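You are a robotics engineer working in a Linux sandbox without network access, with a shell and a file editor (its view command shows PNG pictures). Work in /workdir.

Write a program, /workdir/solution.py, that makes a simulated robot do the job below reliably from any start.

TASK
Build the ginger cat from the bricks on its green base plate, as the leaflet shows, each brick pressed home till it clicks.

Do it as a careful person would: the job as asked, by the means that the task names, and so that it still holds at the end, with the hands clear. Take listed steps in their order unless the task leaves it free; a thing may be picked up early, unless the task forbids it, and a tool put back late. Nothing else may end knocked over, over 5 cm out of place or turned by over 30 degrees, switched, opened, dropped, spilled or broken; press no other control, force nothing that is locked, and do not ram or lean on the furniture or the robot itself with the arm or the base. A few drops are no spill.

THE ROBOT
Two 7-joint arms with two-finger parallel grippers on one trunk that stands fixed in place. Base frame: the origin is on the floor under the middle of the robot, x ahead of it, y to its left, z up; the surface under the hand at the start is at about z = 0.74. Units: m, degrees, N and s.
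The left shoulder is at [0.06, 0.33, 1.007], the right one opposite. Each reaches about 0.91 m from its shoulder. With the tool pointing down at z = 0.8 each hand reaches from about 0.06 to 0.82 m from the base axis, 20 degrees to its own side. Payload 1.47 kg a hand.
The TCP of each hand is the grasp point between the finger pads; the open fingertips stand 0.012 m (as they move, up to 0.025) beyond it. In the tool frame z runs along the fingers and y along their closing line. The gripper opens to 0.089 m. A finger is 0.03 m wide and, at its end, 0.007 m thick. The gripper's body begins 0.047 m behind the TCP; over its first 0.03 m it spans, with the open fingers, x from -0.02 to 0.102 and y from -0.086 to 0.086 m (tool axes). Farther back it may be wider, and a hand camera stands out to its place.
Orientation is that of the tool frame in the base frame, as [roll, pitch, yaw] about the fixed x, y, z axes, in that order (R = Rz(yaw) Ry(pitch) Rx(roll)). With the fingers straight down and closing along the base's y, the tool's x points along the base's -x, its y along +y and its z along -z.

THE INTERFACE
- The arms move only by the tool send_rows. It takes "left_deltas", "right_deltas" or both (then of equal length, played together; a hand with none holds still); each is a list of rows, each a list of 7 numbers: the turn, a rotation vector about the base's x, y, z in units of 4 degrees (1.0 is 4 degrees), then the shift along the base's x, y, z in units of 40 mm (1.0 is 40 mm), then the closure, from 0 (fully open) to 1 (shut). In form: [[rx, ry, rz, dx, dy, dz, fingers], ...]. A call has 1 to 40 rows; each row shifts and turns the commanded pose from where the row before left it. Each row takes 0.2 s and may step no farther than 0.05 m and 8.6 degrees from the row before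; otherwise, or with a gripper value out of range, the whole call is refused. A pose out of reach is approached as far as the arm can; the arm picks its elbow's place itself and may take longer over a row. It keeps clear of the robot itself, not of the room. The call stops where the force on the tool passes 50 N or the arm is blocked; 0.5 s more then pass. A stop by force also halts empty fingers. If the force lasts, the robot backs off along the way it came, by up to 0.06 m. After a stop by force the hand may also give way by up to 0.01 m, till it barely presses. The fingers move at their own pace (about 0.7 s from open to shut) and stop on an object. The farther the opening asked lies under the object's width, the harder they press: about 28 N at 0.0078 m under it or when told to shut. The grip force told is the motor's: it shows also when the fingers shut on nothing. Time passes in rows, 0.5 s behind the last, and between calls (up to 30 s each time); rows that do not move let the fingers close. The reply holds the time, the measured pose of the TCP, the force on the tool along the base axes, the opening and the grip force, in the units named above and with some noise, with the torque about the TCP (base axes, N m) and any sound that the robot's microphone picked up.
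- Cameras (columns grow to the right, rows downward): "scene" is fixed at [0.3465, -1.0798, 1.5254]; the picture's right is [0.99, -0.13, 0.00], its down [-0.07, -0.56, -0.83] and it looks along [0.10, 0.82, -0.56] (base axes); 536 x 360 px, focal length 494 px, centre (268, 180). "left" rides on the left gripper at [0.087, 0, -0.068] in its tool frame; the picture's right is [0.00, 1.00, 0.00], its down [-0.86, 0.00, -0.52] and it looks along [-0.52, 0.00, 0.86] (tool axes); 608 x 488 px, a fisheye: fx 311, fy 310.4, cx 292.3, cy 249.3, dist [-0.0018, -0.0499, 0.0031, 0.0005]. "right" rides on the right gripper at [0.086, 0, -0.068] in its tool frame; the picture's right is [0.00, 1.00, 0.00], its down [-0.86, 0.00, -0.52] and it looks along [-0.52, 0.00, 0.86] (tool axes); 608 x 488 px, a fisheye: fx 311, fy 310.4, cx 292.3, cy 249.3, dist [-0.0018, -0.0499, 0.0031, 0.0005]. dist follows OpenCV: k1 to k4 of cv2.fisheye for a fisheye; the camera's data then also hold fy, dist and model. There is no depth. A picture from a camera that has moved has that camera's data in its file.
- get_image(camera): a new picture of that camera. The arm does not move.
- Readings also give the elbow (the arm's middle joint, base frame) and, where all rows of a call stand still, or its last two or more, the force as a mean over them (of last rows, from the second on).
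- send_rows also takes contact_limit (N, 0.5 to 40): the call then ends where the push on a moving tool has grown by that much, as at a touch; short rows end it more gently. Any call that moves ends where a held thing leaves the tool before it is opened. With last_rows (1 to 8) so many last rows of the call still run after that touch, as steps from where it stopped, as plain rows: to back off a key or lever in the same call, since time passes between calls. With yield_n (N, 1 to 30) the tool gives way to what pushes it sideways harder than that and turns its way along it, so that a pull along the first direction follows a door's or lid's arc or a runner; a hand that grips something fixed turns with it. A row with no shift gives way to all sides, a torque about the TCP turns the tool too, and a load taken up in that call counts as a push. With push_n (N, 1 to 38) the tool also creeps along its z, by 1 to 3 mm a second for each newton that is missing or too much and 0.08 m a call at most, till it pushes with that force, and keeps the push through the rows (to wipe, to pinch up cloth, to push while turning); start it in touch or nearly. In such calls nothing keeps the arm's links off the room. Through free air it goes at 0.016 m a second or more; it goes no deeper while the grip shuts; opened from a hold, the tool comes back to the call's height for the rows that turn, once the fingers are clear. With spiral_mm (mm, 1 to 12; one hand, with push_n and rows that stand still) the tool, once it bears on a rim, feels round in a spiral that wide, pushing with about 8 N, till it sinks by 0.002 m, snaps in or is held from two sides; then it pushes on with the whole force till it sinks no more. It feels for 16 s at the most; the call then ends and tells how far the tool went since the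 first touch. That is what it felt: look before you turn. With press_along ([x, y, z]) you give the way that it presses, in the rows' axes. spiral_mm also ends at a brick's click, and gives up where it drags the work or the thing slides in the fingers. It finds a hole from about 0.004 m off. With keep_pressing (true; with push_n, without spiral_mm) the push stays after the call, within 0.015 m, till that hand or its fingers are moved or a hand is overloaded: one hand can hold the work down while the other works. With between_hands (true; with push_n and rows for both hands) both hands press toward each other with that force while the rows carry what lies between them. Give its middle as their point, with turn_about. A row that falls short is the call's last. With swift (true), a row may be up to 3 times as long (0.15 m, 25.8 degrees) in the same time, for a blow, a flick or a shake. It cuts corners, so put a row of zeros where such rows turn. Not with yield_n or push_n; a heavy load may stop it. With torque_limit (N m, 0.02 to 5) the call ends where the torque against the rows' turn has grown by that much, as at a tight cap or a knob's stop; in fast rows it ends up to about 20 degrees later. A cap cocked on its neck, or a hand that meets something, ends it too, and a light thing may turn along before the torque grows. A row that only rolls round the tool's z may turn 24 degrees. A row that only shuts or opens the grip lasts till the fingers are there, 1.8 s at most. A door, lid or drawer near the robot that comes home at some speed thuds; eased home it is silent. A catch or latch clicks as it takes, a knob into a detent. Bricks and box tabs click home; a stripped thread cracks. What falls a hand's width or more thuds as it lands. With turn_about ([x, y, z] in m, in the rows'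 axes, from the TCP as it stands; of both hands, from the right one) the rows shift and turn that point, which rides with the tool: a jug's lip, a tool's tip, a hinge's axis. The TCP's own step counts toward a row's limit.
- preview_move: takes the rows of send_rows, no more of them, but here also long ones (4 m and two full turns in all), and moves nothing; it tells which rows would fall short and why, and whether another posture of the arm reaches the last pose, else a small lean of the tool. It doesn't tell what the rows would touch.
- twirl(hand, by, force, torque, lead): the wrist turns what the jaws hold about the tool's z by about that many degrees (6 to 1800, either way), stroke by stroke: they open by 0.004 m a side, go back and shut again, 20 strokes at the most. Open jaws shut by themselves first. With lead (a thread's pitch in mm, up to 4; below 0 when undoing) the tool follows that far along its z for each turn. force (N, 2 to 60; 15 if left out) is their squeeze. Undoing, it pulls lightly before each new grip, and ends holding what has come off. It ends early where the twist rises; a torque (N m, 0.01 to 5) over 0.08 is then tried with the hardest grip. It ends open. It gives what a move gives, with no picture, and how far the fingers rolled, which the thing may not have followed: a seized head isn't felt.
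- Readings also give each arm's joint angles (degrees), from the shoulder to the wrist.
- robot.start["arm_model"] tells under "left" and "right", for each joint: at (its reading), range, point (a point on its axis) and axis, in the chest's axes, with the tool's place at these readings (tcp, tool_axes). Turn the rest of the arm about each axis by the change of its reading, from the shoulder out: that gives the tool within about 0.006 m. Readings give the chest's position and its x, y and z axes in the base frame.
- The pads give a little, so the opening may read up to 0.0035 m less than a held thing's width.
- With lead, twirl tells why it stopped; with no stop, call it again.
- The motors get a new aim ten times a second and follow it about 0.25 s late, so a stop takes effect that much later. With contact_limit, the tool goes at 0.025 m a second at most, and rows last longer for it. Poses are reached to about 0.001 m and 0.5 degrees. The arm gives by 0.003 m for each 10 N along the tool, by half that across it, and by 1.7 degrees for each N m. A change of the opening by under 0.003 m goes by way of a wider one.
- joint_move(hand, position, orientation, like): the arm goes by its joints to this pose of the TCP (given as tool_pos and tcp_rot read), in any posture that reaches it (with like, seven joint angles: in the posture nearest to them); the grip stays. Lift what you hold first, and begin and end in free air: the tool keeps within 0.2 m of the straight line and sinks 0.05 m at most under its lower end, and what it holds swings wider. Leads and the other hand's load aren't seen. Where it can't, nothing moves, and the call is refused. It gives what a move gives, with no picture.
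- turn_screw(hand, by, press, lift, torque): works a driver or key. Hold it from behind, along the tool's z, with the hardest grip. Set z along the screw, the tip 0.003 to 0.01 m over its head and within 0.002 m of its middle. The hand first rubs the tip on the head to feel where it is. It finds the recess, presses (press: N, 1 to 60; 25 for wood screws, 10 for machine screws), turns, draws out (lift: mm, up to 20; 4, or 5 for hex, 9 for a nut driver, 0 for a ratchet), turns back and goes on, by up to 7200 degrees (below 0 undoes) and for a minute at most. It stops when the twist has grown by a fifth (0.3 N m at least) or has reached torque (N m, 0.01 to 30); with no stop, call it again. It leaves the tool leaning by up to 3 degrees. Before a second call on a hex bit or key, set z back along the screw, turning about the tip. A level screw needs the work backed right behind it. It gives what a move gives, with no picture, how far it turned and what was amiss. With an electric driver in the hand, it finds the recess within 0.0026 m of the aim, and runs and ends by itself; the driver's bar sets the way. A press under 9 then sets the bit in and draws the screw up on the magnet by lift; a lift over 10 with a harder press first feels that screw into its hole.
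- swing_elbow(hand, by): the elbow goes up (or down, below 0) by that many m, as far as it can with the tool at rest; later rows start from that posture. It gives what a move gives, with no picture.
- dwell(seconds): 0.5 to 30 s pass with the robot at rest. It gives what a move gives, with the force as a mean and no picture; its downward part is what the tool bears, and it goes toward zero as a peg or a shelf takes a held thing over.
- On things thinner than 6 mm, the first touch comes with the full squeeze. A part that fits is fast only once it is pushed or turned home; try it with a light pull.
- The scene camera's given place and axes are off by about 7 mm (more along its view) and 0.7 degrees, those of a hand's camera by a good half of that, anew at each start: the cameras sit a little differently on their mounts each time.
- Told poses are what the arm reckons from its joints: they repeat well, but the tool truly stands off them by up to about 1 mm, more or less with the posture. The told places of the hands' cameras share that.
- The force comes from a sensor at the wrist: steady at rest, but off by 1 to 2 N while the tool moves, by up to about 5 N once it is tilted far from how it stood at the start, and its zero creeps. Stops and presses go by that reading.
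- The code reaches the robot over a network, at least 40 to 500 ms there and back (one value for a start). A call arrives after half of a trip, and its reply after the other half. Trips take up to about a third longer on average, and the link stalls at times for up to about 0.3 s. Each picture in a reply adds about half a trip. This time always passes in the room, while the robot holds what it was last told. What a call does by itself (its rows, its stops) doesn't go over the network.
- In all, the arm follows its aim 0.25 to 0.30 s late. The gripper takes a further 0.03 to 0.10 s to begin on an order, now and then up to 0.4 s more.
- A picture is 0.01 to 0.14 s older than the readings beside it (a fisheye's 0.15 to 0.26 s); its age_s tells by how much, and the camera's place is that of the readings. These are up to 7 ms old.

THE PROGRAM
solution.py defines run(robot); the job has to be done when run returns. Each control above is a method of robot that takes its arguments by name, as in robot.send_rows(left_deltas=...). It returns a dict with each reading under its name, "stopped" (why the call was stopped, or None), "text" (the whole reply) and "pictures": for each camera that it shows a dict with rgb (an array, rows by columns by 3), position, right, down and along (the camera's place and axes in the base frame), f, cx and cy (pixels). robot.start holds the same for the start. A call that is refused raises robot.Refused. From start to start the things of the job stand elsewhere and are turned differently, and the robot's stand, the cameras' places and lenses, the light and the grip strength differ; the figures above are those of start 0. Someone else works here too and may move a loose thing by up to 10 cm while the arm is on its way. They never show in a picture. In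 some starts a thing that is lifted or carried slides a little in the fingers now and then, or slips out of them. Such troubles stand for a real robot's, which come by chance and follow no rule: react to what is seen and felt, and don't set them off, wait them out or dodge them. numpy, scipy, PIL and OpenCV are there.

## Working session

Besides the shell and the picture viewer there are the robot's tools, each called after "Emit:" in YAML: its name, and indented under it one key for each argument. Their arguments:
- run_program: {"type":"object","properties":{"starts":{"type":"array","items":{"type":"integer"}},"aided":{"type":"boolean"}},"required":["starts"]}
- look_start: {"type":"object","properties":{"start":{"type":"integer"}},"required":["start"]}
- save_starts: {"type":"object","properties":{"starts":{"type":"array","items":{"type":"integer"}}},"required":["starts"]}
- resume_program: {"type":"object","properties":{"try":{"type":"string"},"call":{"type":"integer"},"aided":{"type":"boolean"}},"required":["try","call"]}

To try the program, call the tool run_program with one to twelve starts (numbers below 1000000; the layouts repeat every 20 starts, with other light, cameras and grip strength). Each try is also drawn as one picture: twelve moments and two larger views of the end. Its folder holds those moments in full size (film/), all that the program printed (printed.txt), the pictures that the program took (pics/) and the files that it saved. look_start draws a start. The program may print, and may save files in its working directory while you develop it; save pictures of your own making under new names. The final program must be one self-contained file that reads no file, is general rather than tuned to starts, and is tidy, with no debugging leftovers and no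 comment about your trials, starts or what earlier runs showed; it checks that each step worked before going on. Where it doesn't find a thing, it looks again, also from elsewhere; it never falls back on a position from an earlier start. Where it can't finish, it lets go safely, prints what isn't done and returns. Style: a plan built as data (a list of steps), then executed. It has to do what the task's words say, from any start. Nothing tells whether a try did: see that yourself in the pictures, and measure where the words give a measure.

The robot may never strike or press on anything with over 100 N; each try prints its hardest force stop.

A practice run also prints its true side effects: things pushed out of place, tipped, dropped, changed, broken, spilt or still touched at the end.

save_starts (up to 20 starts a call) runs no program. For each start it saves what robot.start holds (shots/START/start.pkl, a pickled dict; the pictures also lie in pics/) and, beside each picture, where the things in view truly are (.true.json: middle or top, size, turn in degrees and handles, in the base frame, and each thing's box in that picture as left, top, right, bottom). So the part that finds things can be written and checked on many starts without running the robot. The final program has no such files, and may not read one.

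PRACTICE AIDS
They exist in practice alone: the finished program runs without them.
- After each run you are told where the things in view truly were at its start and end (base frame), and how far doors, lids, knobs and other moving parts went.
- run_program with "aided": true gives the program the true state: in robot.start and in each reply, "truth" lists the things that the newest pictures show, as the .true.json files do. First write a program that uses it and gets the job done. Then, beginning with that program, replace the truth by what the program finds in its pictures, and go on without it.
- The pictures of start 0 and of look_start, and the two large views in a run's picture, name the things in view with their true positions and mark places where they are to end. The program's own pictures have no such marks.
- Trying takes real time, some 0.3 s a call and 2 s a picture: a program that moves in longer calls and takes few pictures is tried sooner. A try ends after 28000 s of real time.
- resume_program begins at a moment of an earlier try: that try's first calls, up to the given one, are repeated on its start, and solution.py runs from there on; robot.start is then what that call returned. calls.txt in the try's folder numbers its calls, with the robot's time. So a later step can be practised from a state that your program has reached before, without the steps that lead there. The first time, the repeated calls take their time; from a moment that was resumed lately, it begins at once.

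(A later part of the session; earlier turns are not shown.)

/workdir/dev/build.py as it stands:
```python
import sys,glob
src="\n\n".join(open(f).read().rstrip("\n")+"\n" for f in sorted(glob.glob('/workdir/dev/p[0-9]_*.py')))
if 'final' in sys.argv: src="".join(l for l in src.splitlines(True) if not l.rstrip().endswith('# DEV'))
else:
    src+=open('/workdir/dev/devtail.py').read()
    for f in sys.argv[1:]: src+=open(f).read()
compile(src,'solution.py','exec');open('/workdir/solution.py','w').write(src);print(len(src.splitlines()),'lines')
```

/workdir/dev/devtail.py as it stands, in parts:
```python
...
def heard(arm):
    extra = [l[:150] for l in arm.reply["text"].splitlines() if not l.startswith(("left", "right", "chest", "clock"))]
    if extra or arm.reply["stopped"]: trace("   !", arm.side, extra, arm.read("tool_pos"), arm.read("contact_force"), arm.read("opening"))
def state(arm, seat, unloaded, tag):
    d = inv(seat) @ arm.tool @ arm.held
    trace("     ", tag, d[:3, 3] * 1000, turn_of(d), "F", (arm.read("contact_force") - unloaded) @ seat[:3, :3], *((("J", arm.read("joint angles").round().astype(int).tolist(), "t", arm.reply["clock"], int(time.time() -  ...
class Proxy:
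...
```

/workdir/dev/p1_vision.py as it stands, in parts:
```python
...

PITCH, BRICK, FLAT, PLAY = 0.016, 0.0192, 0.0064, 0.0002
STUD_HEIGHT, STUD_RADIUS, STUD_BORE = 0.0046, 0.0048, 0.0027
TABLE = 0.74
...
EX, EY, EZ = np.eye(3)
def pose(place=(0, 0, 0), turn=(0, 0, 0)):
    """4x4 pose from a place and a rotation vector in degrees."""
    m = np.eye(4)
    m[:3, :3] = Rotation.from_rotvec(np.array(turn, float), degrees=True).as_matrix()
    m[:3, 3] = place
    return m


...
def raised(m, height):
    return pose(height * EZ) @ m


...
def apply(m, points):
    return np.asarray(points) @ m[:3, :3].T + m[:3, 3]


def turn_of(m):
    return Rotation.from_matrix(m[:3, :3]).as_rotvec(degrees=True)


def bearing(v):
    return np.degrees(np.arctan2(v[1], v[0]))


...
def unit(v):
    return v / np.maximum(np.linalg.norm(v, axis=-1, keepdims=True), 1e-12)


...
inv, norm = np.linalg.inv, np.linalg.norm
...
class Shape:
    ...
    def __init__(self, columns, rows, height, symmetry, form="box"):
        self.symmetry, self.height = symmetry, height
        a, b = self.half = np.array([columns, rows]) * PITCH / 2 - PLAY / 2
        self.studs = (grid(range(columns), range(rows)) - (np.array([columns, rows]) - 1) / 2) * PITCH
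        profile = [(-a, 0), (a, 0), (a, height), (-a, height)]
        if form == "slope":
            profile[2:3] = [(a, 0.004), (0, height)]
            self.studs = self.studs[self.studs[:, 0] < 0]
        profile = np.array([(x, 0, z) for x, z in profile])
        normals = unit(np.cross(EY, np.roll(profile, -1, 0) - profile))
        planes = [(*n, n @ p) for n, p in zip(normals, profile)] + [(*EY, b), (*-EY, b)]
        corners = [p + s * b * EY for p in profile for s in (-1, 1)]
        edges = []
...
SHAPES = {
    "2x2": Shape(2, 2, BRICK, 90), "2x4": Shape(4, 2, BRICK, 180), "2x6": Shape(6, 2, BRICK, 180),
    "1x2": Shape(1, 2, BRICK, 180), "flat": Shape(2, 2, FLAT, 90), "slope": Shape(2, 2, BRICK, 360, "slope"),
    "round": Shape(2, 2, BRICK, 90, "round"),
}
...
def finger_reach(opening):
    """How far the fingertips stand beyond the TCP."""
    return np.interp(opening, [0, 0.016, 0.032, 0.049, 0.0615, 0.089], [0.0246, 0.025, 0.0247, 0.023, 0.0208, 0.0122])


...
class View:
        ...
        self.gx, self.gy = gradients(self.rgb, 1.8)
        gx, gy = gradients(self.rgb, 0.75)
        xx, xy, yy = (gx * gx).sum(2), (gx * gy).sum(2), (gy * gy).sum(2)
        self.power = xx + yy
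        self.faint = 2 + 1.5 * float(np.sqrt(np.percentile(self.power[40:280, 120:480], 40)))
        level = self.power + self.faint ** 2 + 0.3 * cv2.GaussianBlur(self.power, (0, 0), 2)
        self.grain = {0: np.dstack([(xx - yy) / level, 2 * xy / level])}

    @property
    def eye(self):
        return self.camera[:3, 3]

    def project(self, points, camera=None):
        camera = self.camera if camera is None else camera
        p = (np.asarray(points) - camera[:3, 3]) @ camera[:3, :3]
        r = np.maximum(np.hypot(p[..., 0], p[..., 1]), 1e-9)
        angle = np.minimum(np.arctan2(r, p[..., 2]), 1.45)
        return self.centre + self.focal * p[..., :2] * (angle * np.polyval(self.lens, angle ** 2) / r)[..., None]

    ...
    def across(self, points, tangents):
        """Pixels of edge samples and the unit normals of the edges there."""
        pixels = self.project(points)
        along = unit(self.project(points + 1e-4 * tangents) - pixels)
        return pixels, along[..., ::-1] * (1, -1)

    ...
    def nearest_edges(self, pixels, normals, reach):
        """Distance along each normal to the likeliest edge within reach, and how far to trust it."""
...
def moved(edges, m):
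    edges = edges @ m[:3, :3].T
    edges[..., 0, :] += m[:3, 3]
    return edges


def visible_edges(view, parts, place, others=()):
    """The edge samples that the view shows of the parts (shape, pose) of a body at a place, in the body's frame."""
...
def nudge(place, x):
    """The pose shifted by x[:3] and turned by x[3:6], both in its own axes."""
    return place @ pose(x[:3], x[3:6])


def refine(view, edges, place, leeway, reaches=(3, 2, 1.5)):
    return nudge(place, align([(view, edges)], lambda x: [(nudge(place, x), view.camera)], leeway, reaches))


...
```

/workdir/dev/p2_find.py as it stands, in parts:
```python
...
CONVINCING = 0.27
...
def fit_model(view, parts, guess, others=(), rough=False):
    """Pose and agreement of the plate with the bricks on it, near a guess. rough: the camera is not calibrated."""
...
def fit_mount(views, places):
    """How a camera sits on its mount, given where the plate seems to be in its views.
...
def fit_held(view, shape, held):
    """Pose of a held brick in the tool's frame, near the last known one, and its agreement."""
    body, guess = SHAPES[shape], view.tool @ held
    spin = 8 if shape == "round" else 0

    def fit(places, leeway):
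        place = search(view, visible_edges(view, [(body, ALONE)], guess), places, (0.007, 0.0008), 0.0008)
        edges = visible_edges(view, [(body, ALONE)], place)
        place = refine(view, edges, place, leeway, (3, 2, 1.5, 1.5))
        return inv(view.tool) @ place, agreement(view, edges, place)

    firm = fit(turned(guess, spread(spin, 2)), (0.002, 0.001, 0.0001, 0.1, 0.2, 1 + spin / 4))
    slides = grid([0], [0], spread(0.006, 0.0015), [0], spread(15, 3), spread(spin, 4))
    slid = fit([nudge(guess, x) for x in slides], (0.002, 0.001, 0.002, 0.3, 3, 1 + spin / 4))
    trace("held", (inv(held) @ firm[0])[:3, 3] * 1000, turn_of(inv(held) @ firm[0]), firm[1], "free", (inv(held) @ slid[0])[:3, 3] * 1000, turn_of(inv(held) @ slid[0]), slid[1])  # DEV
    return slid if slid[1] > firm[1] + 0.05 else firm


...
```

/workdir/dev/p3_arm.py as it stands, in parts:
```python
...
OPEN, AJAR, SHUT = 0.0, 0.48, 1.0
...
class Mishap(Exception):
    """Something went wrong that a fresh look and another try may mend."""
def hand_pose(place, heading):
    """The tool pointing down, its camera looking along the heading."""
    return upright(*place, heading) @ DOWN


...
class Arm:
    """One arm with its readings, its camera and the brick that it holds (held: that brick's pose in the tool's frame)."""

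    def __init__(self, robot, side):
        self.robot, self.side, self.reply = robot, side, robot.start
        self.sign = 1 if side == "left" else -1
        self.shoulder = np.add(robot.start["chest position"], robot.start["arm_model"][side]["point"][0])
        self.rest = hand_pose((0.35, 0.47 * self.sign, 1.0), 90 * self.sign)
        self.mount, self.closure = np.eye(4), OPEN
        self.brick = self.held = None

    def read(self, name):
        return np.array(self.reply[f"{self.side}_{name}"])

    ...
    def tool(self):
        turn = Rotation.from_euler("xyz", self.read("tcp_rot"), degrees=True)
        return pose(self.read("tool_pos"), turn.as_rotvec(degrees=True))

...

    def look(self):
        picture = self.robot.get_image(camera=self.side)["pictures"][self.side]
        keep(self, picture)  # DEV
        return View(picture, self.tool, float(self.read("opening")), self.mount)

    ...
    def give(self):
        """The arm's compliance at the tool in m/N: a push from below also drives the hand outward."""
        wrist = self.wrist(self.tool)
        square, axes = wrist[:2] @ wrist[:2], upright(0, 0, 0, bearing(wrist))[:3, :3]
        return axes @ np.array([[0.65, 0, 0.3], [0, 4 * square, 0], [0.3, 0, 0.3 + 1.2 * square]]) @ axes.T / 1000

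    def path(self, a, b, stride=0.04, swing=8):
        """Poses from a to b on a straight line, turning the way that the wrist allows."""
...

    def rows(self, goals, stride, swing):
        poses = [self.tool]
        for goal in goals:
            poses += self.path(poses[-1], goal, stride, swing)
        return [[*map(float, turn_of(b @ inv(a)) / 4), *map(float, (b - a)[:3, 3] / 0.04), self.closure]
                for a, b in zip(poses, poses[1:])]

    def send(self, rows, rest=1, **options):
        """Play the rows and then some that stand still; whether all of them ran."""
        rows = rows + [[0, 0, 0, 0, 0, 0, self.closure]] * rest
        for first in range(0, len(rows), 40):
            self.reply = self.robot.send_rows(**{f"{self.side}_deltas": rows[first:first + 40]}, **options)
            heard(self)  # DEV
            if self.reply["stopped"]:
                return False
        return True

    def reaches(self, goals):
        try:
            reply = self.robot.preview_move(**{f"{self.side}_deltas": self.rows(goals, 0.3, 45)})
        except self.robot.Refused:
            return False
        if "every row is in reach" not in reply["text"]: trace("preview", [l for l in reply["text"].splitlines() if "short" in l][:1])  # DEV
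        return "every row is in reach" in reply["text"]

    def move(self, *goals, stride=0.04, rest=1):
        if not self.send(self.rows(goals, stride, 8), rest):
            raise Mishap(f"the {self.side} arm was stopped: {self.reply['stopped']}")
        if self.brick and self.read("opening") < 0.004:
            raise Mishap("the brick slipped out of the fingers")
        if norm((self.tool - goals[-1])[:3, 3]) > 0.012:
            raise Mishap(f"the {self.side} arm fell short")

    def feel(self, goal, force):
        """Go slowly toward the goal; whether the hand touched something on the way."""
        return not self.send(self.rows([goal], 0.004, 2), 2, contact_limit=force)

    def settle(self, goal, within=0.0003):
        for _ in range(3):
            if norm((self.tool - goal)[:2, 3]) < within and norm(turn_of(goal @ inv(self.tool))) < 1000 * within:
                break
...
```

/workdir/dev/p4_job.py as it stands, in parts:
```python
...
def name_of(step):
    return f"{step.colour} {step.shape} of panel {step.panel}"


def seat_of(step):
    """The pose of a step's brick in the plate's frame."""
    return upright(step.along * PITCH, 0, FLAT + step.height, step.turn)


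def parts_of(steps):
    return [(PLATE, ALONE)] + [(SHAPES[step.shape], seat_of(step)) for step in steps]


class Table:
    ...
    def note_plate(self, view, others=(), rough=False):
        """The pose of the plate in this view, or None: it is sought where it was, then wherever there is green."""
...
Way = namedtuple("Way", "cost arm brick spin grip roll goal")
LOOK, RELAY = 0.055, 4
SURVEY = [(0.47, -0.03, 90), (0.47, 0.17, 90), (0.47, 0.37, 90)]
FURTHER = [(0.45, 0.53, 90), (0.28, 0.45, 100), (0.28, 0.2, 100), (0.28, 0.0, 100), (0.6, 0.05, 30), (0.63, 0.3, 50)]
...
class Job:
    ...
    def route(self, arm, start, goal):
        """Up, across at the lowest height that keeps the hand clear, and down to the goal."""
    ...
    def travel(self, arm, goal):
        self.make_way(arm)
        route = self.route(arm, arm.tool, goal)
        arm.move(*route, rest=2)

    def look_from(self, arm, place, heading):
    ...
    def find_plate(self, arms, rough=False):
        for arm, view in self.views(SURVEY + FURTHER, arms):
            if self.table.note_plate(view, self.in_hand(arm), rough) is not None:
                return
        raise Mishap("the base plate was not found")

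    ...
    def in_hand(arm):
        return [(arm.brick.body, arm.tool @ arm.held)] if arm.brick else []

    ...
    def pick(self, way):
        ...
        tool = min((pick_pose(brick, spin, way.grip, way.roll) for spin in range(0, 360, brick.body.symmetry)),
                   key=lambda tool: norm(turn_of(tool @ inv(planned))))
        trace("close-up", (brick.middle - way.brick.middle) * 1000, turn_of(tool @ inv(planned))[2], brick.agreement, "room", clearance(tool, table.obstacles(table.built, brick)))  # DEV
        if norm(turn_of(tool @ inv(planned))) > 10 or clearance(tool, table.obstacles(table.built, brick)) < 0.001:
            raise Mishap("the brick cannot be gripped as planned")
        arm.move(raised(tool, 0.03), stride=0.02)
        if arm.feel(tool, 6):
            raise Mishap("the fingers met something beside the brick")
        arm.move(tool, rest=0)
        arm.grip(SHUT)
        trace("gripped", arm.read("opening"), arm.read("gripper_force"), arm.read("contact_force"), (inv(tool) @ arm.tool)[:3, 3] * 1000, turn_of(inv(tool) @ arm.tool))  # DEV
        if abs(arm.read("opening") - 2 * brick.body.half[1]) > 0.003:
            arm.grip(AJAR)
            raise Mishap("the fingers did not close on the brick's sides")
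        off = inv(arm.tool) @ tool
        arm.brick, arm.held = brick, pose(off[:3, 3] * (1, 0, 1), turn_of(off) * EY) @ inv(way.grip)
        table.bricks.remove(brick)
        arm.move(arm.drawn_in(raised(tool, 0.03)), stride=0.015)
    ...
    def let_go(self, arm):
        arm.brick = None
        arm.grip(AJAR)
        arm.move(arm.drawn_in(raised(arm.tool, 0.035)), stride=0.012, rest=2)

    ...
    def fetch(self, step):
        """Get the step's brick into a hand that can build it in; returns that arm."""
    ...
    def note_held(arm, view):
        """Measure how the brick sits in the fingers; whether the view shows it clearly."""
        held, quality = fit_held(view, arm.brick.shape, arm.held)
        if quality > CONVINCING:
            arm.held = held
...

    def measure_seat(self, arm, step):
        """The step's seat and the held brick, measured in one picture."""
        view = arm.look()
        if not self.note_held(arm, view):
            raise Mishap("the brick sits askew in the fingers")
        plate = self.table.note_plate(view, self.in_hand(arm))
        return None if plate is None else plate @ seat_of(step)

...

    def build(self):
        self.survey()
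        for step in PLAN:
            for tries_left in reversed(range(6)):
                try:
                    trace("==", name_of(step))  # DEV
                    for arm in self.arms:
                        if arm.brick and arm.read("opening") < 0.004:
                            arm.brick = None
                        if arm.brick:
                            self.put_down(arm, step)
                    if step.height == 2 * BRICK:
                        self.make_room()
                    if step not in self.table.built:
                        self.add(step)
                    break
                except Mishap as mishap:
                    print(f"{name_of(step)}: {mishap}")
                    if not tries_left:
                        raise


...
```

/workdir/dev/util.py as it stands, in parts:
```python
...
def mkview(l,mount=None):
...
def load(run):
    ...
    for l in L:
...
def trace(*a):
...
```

View /workdir/m.png

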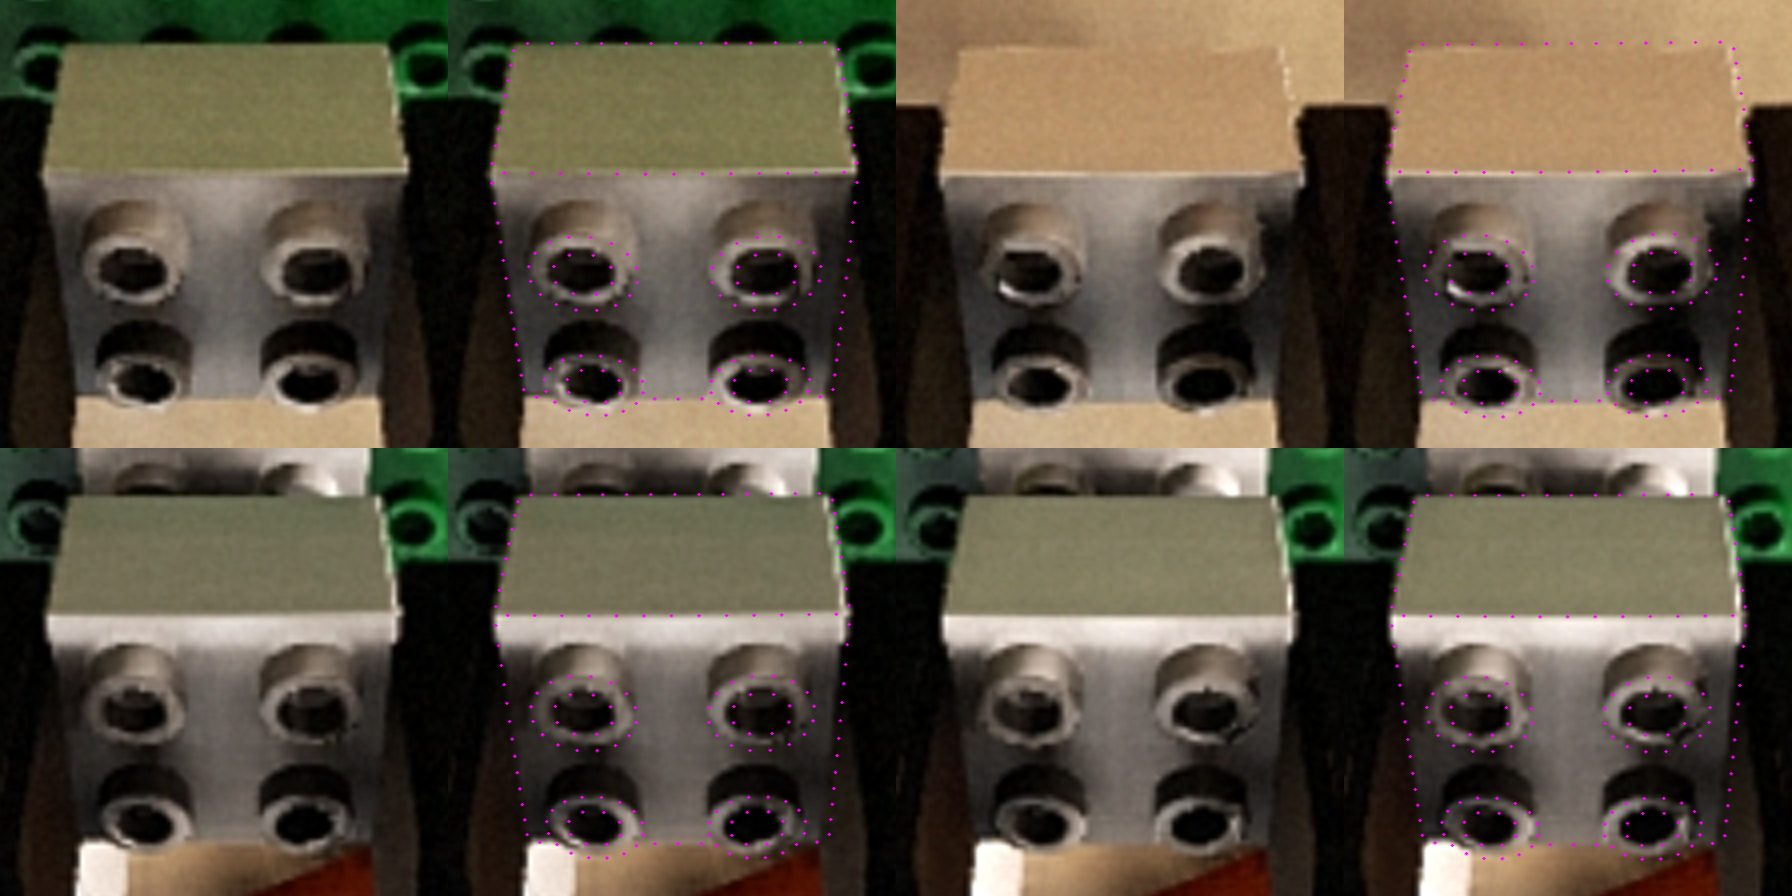

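```bash
cd /workdir/dev; cat > t10.py <<'E'
from util import *
from collections import defaultdict
def basis(S,e):
    p=e[:,0];st=p[:,2]>S.height+.001;B=np.zeros((5,len(p),3))
    c=S.studs[norm(p[:,None,:2]-S.studs,axis=2).argmin(1)];d=p[:,:2]-c;outer=norm(d,axis=1)>.0038
    B[0,:,:2]=np.sign(p[:,:2])*(abs(p[:,:2])>S.half-1e-5)*~st[:,None]
    B[1,:,2]=(p[:,2]<1e-5);B[2,:,2]=st
    B[3,:,:2]=unit(d)*(st&outer)[:,None];B[4,:,:2]=unit(d)*(st&~outer)[:,None]
    return B
def fit(v,S,g,lz):
    e=visible_edges(v,[(S,ALONE)],g);B=basis(S,e);lee=np.array([.003,.003,lz,.1,.1,3]+[.001]*5);x=np.zeros(11)
    f=lambda x:v.project(apply(nudge(g,(x*lee)[:6]),e[:,0]+np.tensordot((x*lee)[6:],B,1)))
    for reach in (2,1.5,1.5,1.2,1.2):
        now=f(x);w=moved(e,g);n=v.across(w[:,0],w[:,1])[1];gap,tr=v.nearest_edges(now,n,reach)
        J=np.stack([((f(x+.01*k)-now)*n).sum(1)/.01 for k in np.eye(11)],1);ch=0*x
        for sc in(reach,reach/2,reach/3):
            W=tr/(1+((gap-J@ch)/sc)**2)**2*10;ch=np.linalg.solve(J.T*W@J+np.eye(11),J.T*W@gap-x)
        x+=ch
    return (x*lee)[[2,6,7,8,9,10]]*1000
M=pickle.load(open('mounts.pkl','rb'));D=defaultdict(list)
for s in M:
    L=load(f'008_start{s}');out=pickle.load(open(f'/tmp/B{s}.pkl','rb'))
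    for l,Bs in zip(L,out):
        if l['tag']=='survey': continue
        v=mkview(l,M[s][0][l['hand']])
        for b in Bs:
            if b['distance']<.19 and b['agreement']>.48 and b['shape'] in('2x2','2x4','2x6'):
                for lz in(.0001,.004): D[b['colour'],lz].append(fit(v,SHAPES[b['shape']],b['place'],lz))
L=load('010_start108')
for i,l in enumerate(L):
    v=mkview(l)
    if l['shape'] and i>33:
        g=v.tool@l['held'];e=visible_edges(v,[(SHAPES['2x2'],ALONE)],g);g=refine(v,e,g,(.002,.001,.001,.1,.2,1))
        D['held',l['hand']].append(fit(v,SHAPES['2x2'],g,.004))
    if 6<=i<=13:
        g,a=fit_model(v,parts_of([]),l['plate'],rough=True);D['plate',0].append(fit(v,PLATE,g,.004))
print('z half foot studh R r')
for k,F in sorted(D.items(),key=str): print(k,len(F),np.median(F,0).round(2),np.std(F,0).round(2))
E
python t10.py
```

```text
z half foot studh R r
('brown', 0.0001) 11 [ 0.   -0.09  0.   -0.42 -0.06  0.21] [0.02 0.09 0.29 0.47 0.16 0.11]
('brown', 0.004) 11 [ 0.57 -0.2   0.12 -0.42 -0.08  0.21] [0.88 0.11 0.34 0.51 0.18 0.1 ]
('held', 'left') 17 [ 0.78 -0.2   0.18 -0.1  -0.3   0.29] [0.69 0.16 0.58 0.56 0.13 0.13]
('held', 'right') 7 [ 0.31 -0.    0.09 -0.03 -0.26  0.25] [0.37 0.2  0.19 0.24 0.04 0.02]
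('orange', 0.0001) 40 [ 0.01 -0.09  0.2  -0.26 -0.1   0.17] [0.02 0.05 0.46 0.21 0.09 0.08]
('orange', 0.004) 40 [ 0.52 -0.15  0.27 -0.32 -0.1   0.16] [0.48 0.05 0.33 0.17 0.09 0.08]
('plate', 0) 8 [-0.05  0.05  0.    0.04 -0.06  0.09] [0.87 0.28 0.   0.78 0.03 0.03]
('white', 0.0001) 41 [ 0.01 -0.06  0.32 -0.3  -0.05  0.12] [0.03 0.07 0.43 0.13 0.1  0.07]
('white', 0.004) 41 [ 0.48 -0.12  0.43 -0.34 -0.07  0.12] [0.6  0.07 0.4  0.11 0.1  0.07]
```

```bash
cd /workdir/dev; cat > ed.py <<'E'
def sub(f,a,b):
    s=open(f).read();assert s.count(a)==1,(s.count(a),a);open(f,'w').write(s.replace(a,b))
def between(f,a,b,new):
    s=open(f).read();i=s.index(a);j=s.index(b,i+1) if b else len(s);open(f,'w').write(s[:i]+new+s[j:])
E
python - <<'E'
from ed import *
sub('p1_vision.py','0.0064, 0.0002','0.0064, 0.0004')
sub('p1_vision.py','0.0046, 0.0048, 0.0027','0.0043, 0.0046, 0.0029')
sub('p1_vision.py','profile = [(-a, 0), (a, 0),','profile = [(-a, PLAY / 2), (a, PLAY / 2),')
sub('p2_find.py','''    return slid if slid[1] > firm[1] + 0.05 else firm''','''    change = inv(held) @ slid[0]
    plain = abs(change[2, 3]) > 0.0018 or abs(turn_of(change)[1]) > 2.8
    return slid if plain and slid[1] > firm[1] + 0.04 else firm''')
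f='p3_arm.py'
sub(f,'''    """One arm with its readings, its camera and the brick that it holds (held: that brick's pose in the tool's frame)."""''','''    """One arm with its readings and its camera.

    aim: the pose that it was last told; brick: what it holds; held: that brick's pose in the tool's frame.
    """''')
sub(f,"self.mount, self.closure = np.eye(4), OPEN","self.mount, self.closure, self.aim = np.eye(4), OPEN, self.tool")
between(f,"    def rows(self",None,'''    def rows(self, goals, stride, swing):
        poses = [self.aim]
        for goal in goals:
            poses += self.path(poses[-1], goal, stride, swing)
        return [[*map(float, turn_of(b @ inv(a)) / 4), *map(float, (b - a)[:3, 3] / 0.04), self.closure]
                for a, b in zip(poses, poses[1:])]

    def send(self, goals, stride, rest, **options):
        """Go through the goals, then stand still for some rows; whether the arm got through without a stop."""
        rows = self.rows(goals, stride, 8) + [[0, 0, 0, 0, 0, 0, self.closure]] * rest
        for first in range(0, len(rows), 40):
            self.reply = self.robot.send_rows(**{f"{self.side}_deltas": rows[first:first + 40]}, **options)
            self.clicks += sum(line.count("click") for line in self.reply["text"].splitlines() if line.startswith("heard"))
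            heard(self)  # DEV
            if self.reply["stopped"]:
                self.aim = self.tool
                return False
        self.aim = [self.aim, *goals][-1]
        return True

    def trim(self, share):
        """Keep the aim true to the readings: by this share of a small gap, and by all that a gap is larger."""
        gap = np.r_[(self.tool - self.aim)[:3, 3], turn_of(self.tool @ inv(self.aim))]
        usual = np.repeat([0.0008, 0.4], 3)
        if (abs(gap) > usual).any(): trace("   gap", gap[:3] * 1000, gap[3:])  # DEV
        gap -= (1 - share) * np.clip(gap, -usual, usual)
        self.aim = pose(self.aim[:3, 3] + gap[:3], gap[3:]) @ pose(turn=turn_of(self.aim))

    def reaches(self, goals):
        try:
            reply = self.robot.preview_move(**{f"{self.side}_deltas": self.rows(goals, 0.3, 45)})
        except self.robot.Refused:
            return False
        if "every row is in reach" not in reply["text"]: trace("preview", [l for l in reply["text"].splitlines() if "short" in l][:1])  # DEV
        return "every row is in reach" in reply["text"]

    def move(self, *goals, stride=0.04, rest=1):
        """Move through free air."""
        for _ in range(2):
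            if not self.send(goals, stride, rest):
                raise Mishap(f"the {self.side} arm was stopped: {self.reply['stopped']}")
            if self.brick and self.read("opening") < 0.004:
                raise Mishap("the brick slipped out of the fingers")
            self.trim(0)
            goals = goals[-1:]
            if norm((self.tool - goals[0])[:3, 3]) < 0.002:
                return
        if norm((self.tool - goals[0])[:3, 3]) > 0.01:
            raise Mishap(f"the {self.side} arm fell short")

    def feel(self, goal, force):
        """Go slowly toward the goal; whether the hand touched something on the way."""
        return not self.send([goal], 0.003, 2, contact_limit=force)

    def bear(self, load, unloaded):
        """Shift the aim of a hand that rests on something so that it bears this load straight down."""
        change = (load * EZ - (self.read("contact_force") - unloaded)) * (0.4, 0.4, 1)
        self.send([pose(-self.give() @ change) @ self.aim], 0.002, 2)

    def grip(self, closure):
        self.closure = closure
        self.send([], 0, 2)
''')
between(f,'''    @property
    def clicked''','    def look','')
sub(f,"        self.brick = self.held = None\n","        self.brick, self.held, self.clicks = None, None, 0\n")
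f='p4_job.py'
sub(f,'''        route = self.route(arm, arm.tool, goal)
        arm.move(*route, rest=2)
''','''        arm.move(*self.route(arm, arm.aim, goal), rest=2)
        arm.trim(0.12)
''')
sub(f,"        arm.move(tool, rest=0)\n","")
between(f,"    def measure_seat","    def build",'''    def measure_seat(self, arm, step, view):
        """The pose of the step's seat, or None; the held brick is measured in the same picture."""
        if not self.note_held(arm, view):
            raise Mishap("the brick sits askew in the fingers")
        plate = self.table.note_plate(view, self.in_hand(arm))
        return None if plate is None else plate @ seat_of(step)

    def over(self, arm, step, seat, height, gap=0.002):
        """The tool's pose that holds the brick at a height over its seat, a gap away from its neighbour."""
        return pose(height * EZ - step.beside * gap * self.table.plate[:3, 0]) @ seat @ inv(arm.held)

    def line_up(self, arm, step):
        """Bring the held brick close over its seat; returns the seat's pose."""
        def stays(seat, before):
            return seat is not None and norm((seat - before)[:3, 3]) < 0.006 and norm(turn_of(seat @ inv(before))) < 5

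        for _ in range(5):
            expected = self.table.plate @ seat_of(step)
            high = self.table.top + 0.012 - expected[2, 3]
            self.travel(arm, self.over(arm, step, expected, high))
            first = self.measure_seat(arm, step, arm.look())
            if first is None:
                self.find_plate([arm])
            if not stays(first, expected):
                continue
            arm.move(self.over(arm, step, first, high - 0.004), stride=0.005, rest=0)
            if not arm.feel(self.over(arm, step, first, CLOSE), 5):
                seat = self.measure_seat(arm, step, arm.look())
                if stays(seat, first):
                    return seat
        raise Mishap("the brick could not be lined up with its seat")

    @staticmethod
    def lean(arm, most, unloaded, clicks=1):
        """Bear down ever harder till it clicks, then ease off."""
        wanted = arm.clicks + clicks
        for share in (0.3, 0.55, 0.75, 0.9, 1, 1):
            if arm.clicks < wanted:
                arm.bear(share * most, unloaded)
                state(arm, unloaded, share)  # DEV
        arm.bear(1, unloaded)

    def press(self, arm, step, seat):
        """Set the held brick on its studs and press it down; whether it has gone onto them."""
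        arm.move(self.over(arm, step, seat, 0.0065, 0.0001), stride=0.002, rest=2)
        unloaded = arm.read("contact_force")
        arm.dev = seat, arm.held; state(arm, unloaded, "hover")  # DEV
        arm.send([raised(arm.aim, -0.0035)], 0.0012, 2)
        state(arm, unloaded, "touch")  # DEV
        self.lean(arm, 3 * step.studs + 8, unloaded, 1 + step.studs // 8)
        return arm.clicks > 0 or (inv(seat) @ arm.tool @ arm.held)[2, 3] < 0.002

    def sticks(self, arm, view, lift):
        """Whether the plate has come up with the held brick."""
        lying, lifted = (fit_model(view, parts_of(self.table.built), raised(self.table.plate, z), self.in_hand(arm))
                         for z in (0, lift))
        return lifted[1] > max(lying[1], CONVINCING) and lifted[0][2, 3] > TABLE + 0.002

    def set_on(self, arm, step):
        """Get the held brick onto its studs, aiming a little aside whenever it misses them."""
        seat = self.line_up(arm, step)
        for aside in ASIDE:
            if self.press(arm, step, seat @ pose((*aside, 0))):
                return
            rested = arm.aim
            arm.move(raised(rested, 0.005), stride=0.002, rest=2)
            view = arm.look()
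            if self.sticks(arm, view, 0.005):
                arm.send([rested], 0.002, 1)
                return
            before, seat = seat, self.measure_seat(arm, step, view)
            if seat is None or norm((seat - before)[:3, 3]) > 0.004:
                seat = self.line_up(arm, step)
        raise Mishap("the brick did not go onto its studs")

    def thumb(self, arm, step, heading):
        """Press on top of a brick that is on its studs, with the tips of the shut fingers."""
        body = SHAPES[step.shape]
        for along in {"2x6": (-0.032, 0.032), "slope": (-0.003,)}.get(step.shape, (0,)):
            seat = self.table.plate @ seat_of(step)
            spot = apply(seat, (along, 0, body.height + STUD_HEIGHT + finger_reach(0)))
            tool = hand_pose(spot - step.beside * (0.016 - body.half[0]) * self.table.plate[:3, 0], heading)
            arm.move(raised(tool, 0.012), stride=0.01)
            arm.grip(SHUT)
            unloaded = arm.read("contact_force")
            arm.dev = seat, inv(tool) @ seat; trace("thumb")  # DEV
            arm.send([raised(tool, 0.001)], 0.002, 2)
            self.lean(arm, 3 * min(step.studs, 4) + 12, unloaded)
            arm.move(raised(tool, 0.012), stride=0.005)
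        arm.grip(AJAR)

    def add(self, step):
        """Fetch the step's brick and press it home."""
        arm = self.fetch(step)
        arm.clicks = 0
        self.set_on(arm, step)
        d = inv(self.measure_seat(arm, step, arm.look())) @ arm.tool @ arm.held; trace("seated?", arm.side, "cam+x" if (inv(arm.held)[0, 0] > 0) else "cam-x", d[:3, 3] * 1000, turn_of(d), arm.clicks)  # DEV
        self.table.built.append(step)
        self.let_go(arm)
        if arm.clicks == 0:
            self.table.note_plate(arm.look())
            self.thumb(arm, step, bearing(arm.tool[:3, 1]) - 90)
        if arm.clicks == 0:
            print(f"{name_of(step)}: no click was heard")

''')
sub(f,"LOOK, RELAY = 0.055, 4\n","LOOK, CLOSE, RELAY = 0.055, 0.009, 4\nASIDE = np.array([(0, 0), (0.7, 0), (-0.7, 0), (0, 0.7), (0, -0.7), (1.4, 0), (-1.4, 0)]) / 1000\n")
sub('devtail.py','''def state(arm, seat, unloaded, tag):
    d = inv(seat) @ arm.tool @ arm.held''','''def state(arm, unloaded, tag):
    seat, held = arm.dev
    d = inv(seat) @ arm.tool @ held''')
sub('devtail.py','''@ seat[:3, :3], *(''','''@ seat[:3, :3], "M", arm.read("moment") @ seat[:3, :3], *(''')
E
python build.py; python - <<'E'
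from util import *
O=pickle.load(open('/workdir/runs/011_start8/steps.pkl','rb'));print([o[2] for o in O if o[0]=='go'])
L=load('010_start108');Ms={}
for h in('left','right'):
    S=[]
    for l in L[:14]:
        if l['hand']==h:
            v=mkview(l,np.eye(4));p,a=fit_model(v,parts_of([]),L[14]['plate'],rough=True)
            if a>.3:S.append((v,p))
    Ms[h],P,mis=fit_mount(*zip(*S));print(h,Ms[h][:3,3]*1000,turn_of(Ms[h]),mis)
import util;util.VERB=1
for i in (15,34,42,49): l=L[i];fit_held(mkview(l,Ms[l['hand']]),'2x2',l['held'])
E
```

```text
1344 lines
[[0.3699, -0.09, 0.8493], [0.5196, -0.0004, 0.8494], [0.66, -0.0195, 0.8502]]
left [ 3.19   1.557 -5.846] [-0.072  0.106  0.009] 0.1543970004895686
right [ 1.894 -0.806 -1.006] [-0.207  0.247  0.109] 0.23052207966568095
held [-0.341 -0.543  0.002] [ 0.002 -0.03  -0.056] 0.5839323401451111 free [-0.07  -0.531 -0.139] [ 0.016 -0.539  0.053] 0.5860702395439148
held [-0.471 -0.244 -0.004] [-0.001 -0.022  0.151] 0.5422718524932861 free [ 1.571 -0.309 -1.519] [-0.006 -0.805  0.228] 0.5413016676902771
held [ 0.183  0.749 -0.002] [-0.002 -0.037  0.149] 0.6151106953620911 free [ 0.406  0.74  -0.098] [-0.016 -0.4    0.161] 0.6190720796585083
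held [ 0.431  0.502 -0.01 ] [ 0.001 -0.019 -0.101] 0.5881243944168091 free [ 1.036  0.383 -0.708] [-0.005 -0.044 -0.14 ] 0.618289053440094
```

Emit:
run_program:
  starts: [108]

```text
start 108: the program ran to its end; ended at 1169 s after 694 calls; force stops 0; side effects: brick cat is still touched; picture: runs/012_start108/film.png
truly, at the start (base frame, m): green base plate middle [0.375, -0.067, 0.745], turned -108.0 degrees; white two-by-two brick middle [0.228, -0.147, 0.752], turned 99.0 degrees; white two-by-two brick middle [0.489, -0.11, 0.752], turned 70.0 degrees; orange two-by-two brick middle [0.428, 0.383, 0.752], turned 97.0 degrees; orange two-by-two brick middle [0.44, -0.201, 0.752], turned -151.0 degrees; orange two-by-six brick middle [0.333, 0.093, 0.752], turned 168.0 degrees; orange two-by-two brick middle [0.417, -0.34, 0.752], turned -18.0 degrees; brown two-by-two brick middle [0.464, 0.047, 0.752], turned 40.0 degrees; white two-by-two brick middle [0.295, 0.16, 0.752], turned 153.0 degrees; orange two-by-two brick middle [0.267, -0.224, 0.752], turned 62.0 degrees; red two-by-two building plate middle [0.325, 0.339, 0.745], turned 101.0 degrees; brown two-by-two brick middle [0.506, 0.231, 0.752], turned -125.0 degrees; white two-by-four brick middle [0.25, -0.034, 0.752], turned -106.0 degrees; light green one-by-two brick middle [0.554, 0.307, 0.752], turned -84.0 degrees; orange two-by-two brick middle [0.69, 0.165, 0.752], turned -35.0 degrees; light green one-by-two brick middle [0.593, 0.074, 0.752], turned 123.0 degrees
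truly, at the end (base frame, m): green base plate middle [0.372, -0.072, 0.745], turned -109.0 degrees; white two-by-two brick middle [0.362, -0.102, 0.758], turned 161.0 degrees; white two-by-two brick middle [0.362, -0.102, 0.816], turned 71.0 degrees; orange two-by-six brick middle [0.372, -0.072, 0.797], turned -109.0 degrees; orange two-by-two brick middle [0.362, -0.102, 0.777], turned 160.0 degrees; brown two-by-two brick middle [0.389, -0.026, 0.858], turned 71.0 degrees; white two-by-four brick middle [0.361, -0.103, 0.842], turned -109.0 degrees; light green one-by-two brick middle [0.358, -0.116, 0.862], turned 161.0 degrees; orange two-by-two brick middle [0.35, 0.468, 0.983], turned 90.0 degrees; light green one-by-two brick middle [0.593, 0.074, 0.752], turned 123.0 degrees; orange two-by-two sloped brick middle [0.613, 0.183, 0.752], turned -60.0 degrees; orange two-by-two sloped brick middle [0.459, 0.145, 0.752], turned -147.0 degrees; white round brick middle [0.516, -0.022, 0.752], turned -75.0 degrees
orange 2x2 of panel 5: no click was heard
lime 1x2 of panel 8: no click was heard
orange 2x2 of panel 8: the brick could not be lined up with its seat
orange 2x2 of panel 8: the brick could not be lined up with its seat
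orange 2x2 of panel 8: the brick could not be lined up with its seat
orange 2x2 of panel 8: the brick could not be lined up with its seat
orange 2x2 of panel 8: the brick could not be lined up with its seat
orange 2x2 of panel 8: the brick could not be lined up with its seat
Stopped: the brick could not be lined up with its seat
Not done: orange 2x2 of panel 8, lime 1x2 of panel 8, orange slope of panel 9, orange slope of panel 9, white round of panel 9
built 13 calls 694 pics 122 real 1382 cpu 110
```

```bash
cd /workdir
grep -E "==|seated|hover|thumb|gap|preview|put down|click" runs/012_start108/trace.txt | sed 's/F \[0.00 0.00 0.00\] M \[[^]]*\]//; s/(heard: click) .*/click/' | cut -c1-150 | head -90
```

```text
3/-1    gap [-0.10 0.90 -0.40] [0.10 0.00 0.20]
7/1    gap [-0.60 0.90 -0.50] [0.00 0.10 -0.10]
7/1    gap [-0.60 0.80 -0.50] [0.00 0.10 -0.10]
9/2    gap [-0.90 0.90 -0.40] [0.00 0.00 -0.10]
10/2    gap [0.10 -0.80 0.10] [-0.00 -0.00 0.00]
12/3    gap [-0.80 -1.00 -0.30] [-0.00 -0.00 0.10]
18/6    gap [0.12 -0.81 -0.30] [0.07 0.07 -0.20]
32/13 == white 2x2 of panel 2
34/13    gap [-0.86 0.58 -0.90] [0.20 0.03 -0.12]
34/13    gap [-0.80 0.58 -0.80] [0.20 0.03 -0.12]
40/14    gap [-0.38 0.95 -0.20] [0.09 -0.03 -0.39]
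45/16       hover [-0.29 -0.62 6.54] [0.21 0.02 -0.26]  (J (67 5 -29 147 5 28 -39) t 127 142)
53/16    ! right click
54/17 seated? right cam-x [-0.06 -0.05 0.34] [0.33 0.20 -0.35] 1
56/17 == white 2x2 of panel 2
59/17    gap [1.03 -0.56 0.40] [-0.04 0.13 0.25]
59/17    gap [0.80 -0.56 0.40] [-0.04 0.13 0.25]
65/18    gap [1.34 0.02 0.40] [-0.00 0.00 -0.01]
65/18    gap [0.80 0.02 0.40] [-0.00 0.00 -0.01]
70/20       hover [0.32 0.34 6.65] [0.00 -0.13 0.07]  (J (94 30 -47 122 33 42 97) t 172 197)
75/20    ! left click
77/21 seated? left cam-x [-0.17 0.23 0.15] [0.12 -0.17 0.27] 1
79/21 == orange 2x2 of panel 3
80/21    gap [1.10 -0.30 -0.30] [0.20 0.00 0.20]
82/21    gap [-1.07 0.10 -0.45] [0.05 0.09 0.07]
82/21    gap [-0.80 0.10 -0.45] [0.05 0.09 0.07]
93/24       hover [0.46 -0.27 6.61] [0.09 -0.02 -0.20]  (J (39 2 -2 147 0 32 -34) t 215 243)
98/24    ! right click
100/25 seated? right cam-x [-0.26 0.20 0.24] [0.32 0.19 0.05] 1
102/25    gap [-0.80 -0.50 0.60] [-0.00 0.00 -0.00]
102/25 == orange 2x2 of panel 3
104/25    gap [0.03 -1.11 0.16] [0.19 -0.06 0.18]
104/25    gap [0.03 -0.80 0.16] [0.19 -0.06 0.18]
110/26    gap [-0.85 -0.16 0.64] [-0.03 -0.09 0.25]
110/26    gap [-0.80 -0.16 0.64] [-0.03 -0.09 0.25]
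112/27    gap [-0.32 0.08 0.34] [-0.12 -0.19 0.45]
115/28       hover [0.05 -0.20 7.01] [0.10 -0.09 -0.06]  (J (35 10 7 136 -2 35 -27) t 254 290)
119/28    ! right click
121/29 seated? right cam-x [-0.22 0.17 0.24] [0.20 0.13 -0.05] 1
123/29    gap [-0.60 0.00 1.30] [-0.03 -0.09 0.00]
123/29 == orange 2x6 of panel 4
124/29    gap [-1.40 -1.30 -0.20] [0.00 -0.10 0.20]
132/30    gap [0.67 -1.09 0.34] [-0.06 0.13 -0.16]
137/32    gap [1.13 -0.61 0.49] [-0.31 0.08 -0.25]
137/32       hover [0.36 1.25 7.00] [0.03 -0.32 -0.25]  (J (175 -36 -118 116 -41 53 152) t 294 329)
143/32    ! left click
146/33 seated? left cam-x [0.48 0.49 -0.39] [0.19 -0.21 0.00] 1
148/33 == white 2x2 of panel 5
149/33    gap [1.00 0.40 -0.40] [-0.10 -0.10 0.20]
151/33    gap [-1.14 -0.80 0.16] [0.00 0.00 -0.01]
151/33    gap [-0.80 -0.80 0.16] [0.00 0.00 -0.01]
156/34    gap [-0.10 -0.89 0.68] [-0.03 -0.09 0.08]
162/36    gap [0.217 -0.691 0.855] [0.06 0.16 0.29]
162/36       hover [0.59 0.28 7.36] [-0.17 0.01 0.29]  (J (38 -5 -1 146 1 40 -35) t 339 373)
166/36    ! right click
168/37 seated? right cam-x [-0.20 0.01 0.36] [-0.06 0.14 0.04] 1
170/37 == brown 2x2 of panel 5
177/38    gap [0.89 0.20 0.68] [-0.05 0.22 0.24]
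178/38    gap [-0.41 0.81 -0.13] [-0.00 0.00 -0.27]
183/40       hover [-0.79 -0.45 7.19] [-0.01 0.10 0.14]  (J (36 0 4 140 1 40 -32) t 374 407)
194/41       hover [-0.70 -0.69 7.17] [0.01 0.12 0.30]  (J (36 0 4 140 1 40 -32) t 390 423)
198/41    ! right click
200/42 seated? right cam-x [0.25 0.01 -0.13] [0.02 0.22 0.53] 1
202/42 == orange 2x2 of panel 5
210/43    gap [0.409 0.139 0.857] [0.28 -0.10 -0.13]
210/43    gap [0.409 0.139 0.800] [0.28 -0.10 -0.13]
215/45    gap [0.108 0.264 0.873] [-0.01 0.06 -0.21]
215/45       hover [-0.37 -0.06 7.37] [-0.05 -0.03 -0.21]  (J (31 4 11 135 0 40 -29) t 425 454)
226/46       hover [-0.37 0.43 6.80] [0.05 -0.04 0.28]  (J (31 4 11 135 0 40 -30) t 441 472)
237/47    gap [0.265 0.318 0.833] [-0.12 -0.04 0.32]
237/47       hover [-0.43 0.17 7.34] [0.08 -0.10 0.32]  (J (31 4 11 135 0 41 -29) t 457 490)
246/48 seated? right cam-x [-0.48 -0.18 2.24] [0.18 -0.34 0.27] 0
251/49 thumb
261/49 == red flat of panel 6
266/50    gap [1.26 0.53 -0.22] [0.00 -0.00 0.02]
270/50    gap [1.29 0.00 0.14] [0.22 0.03 0.28]
270/50    gap [0.80 0.00 0.14] [0.22 0.03 0.28]
275/52    gap [0.82 -0.18 -0.44] [0.26 -0.15 0.02]
275/52       hover [-0.21 0.84 6.05] [0.05 0.29 0.02]  (J (171 -72 -88 107 -72 87 -10) t 520 555)
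280/52    ! left click
282/53 seated? left cam+x [-2.21 0.15 -2.39] [0.02 0.75 -0.19] 1
284/53    gap [0.90 0.40 -0.10] [0.00 0.00 0.00]
284/53 == orange 2x2 of panel 6
292/54    gap [1.33 0.40 0.21] [-0.16 0.16 0.01]
292/54    gap [0.80 0.40 0.21] [-0.16 0.16 0.01]
294/55    gap [0.94 0.19 0.25] [-0.28 -0.03 -0.19]
297/56       hover [0.23 0.26 6.65] [0.12 0.18 -0.20]  (J (155 -48 -96 119 -53 67 156) t 557 600)
306/56    gap [0.85 -0.48 -0.71] [0.01 0.08 0.20]
308/57    gap [0.95 0.44 -0.07] [-0.01 0.06 0.40]
308/57       hover [-0.71 0.72 6.43] [-0.05 -0.03 0.40]  (J (155 -48 -97 119 -53 66 156) t 572 621)
```

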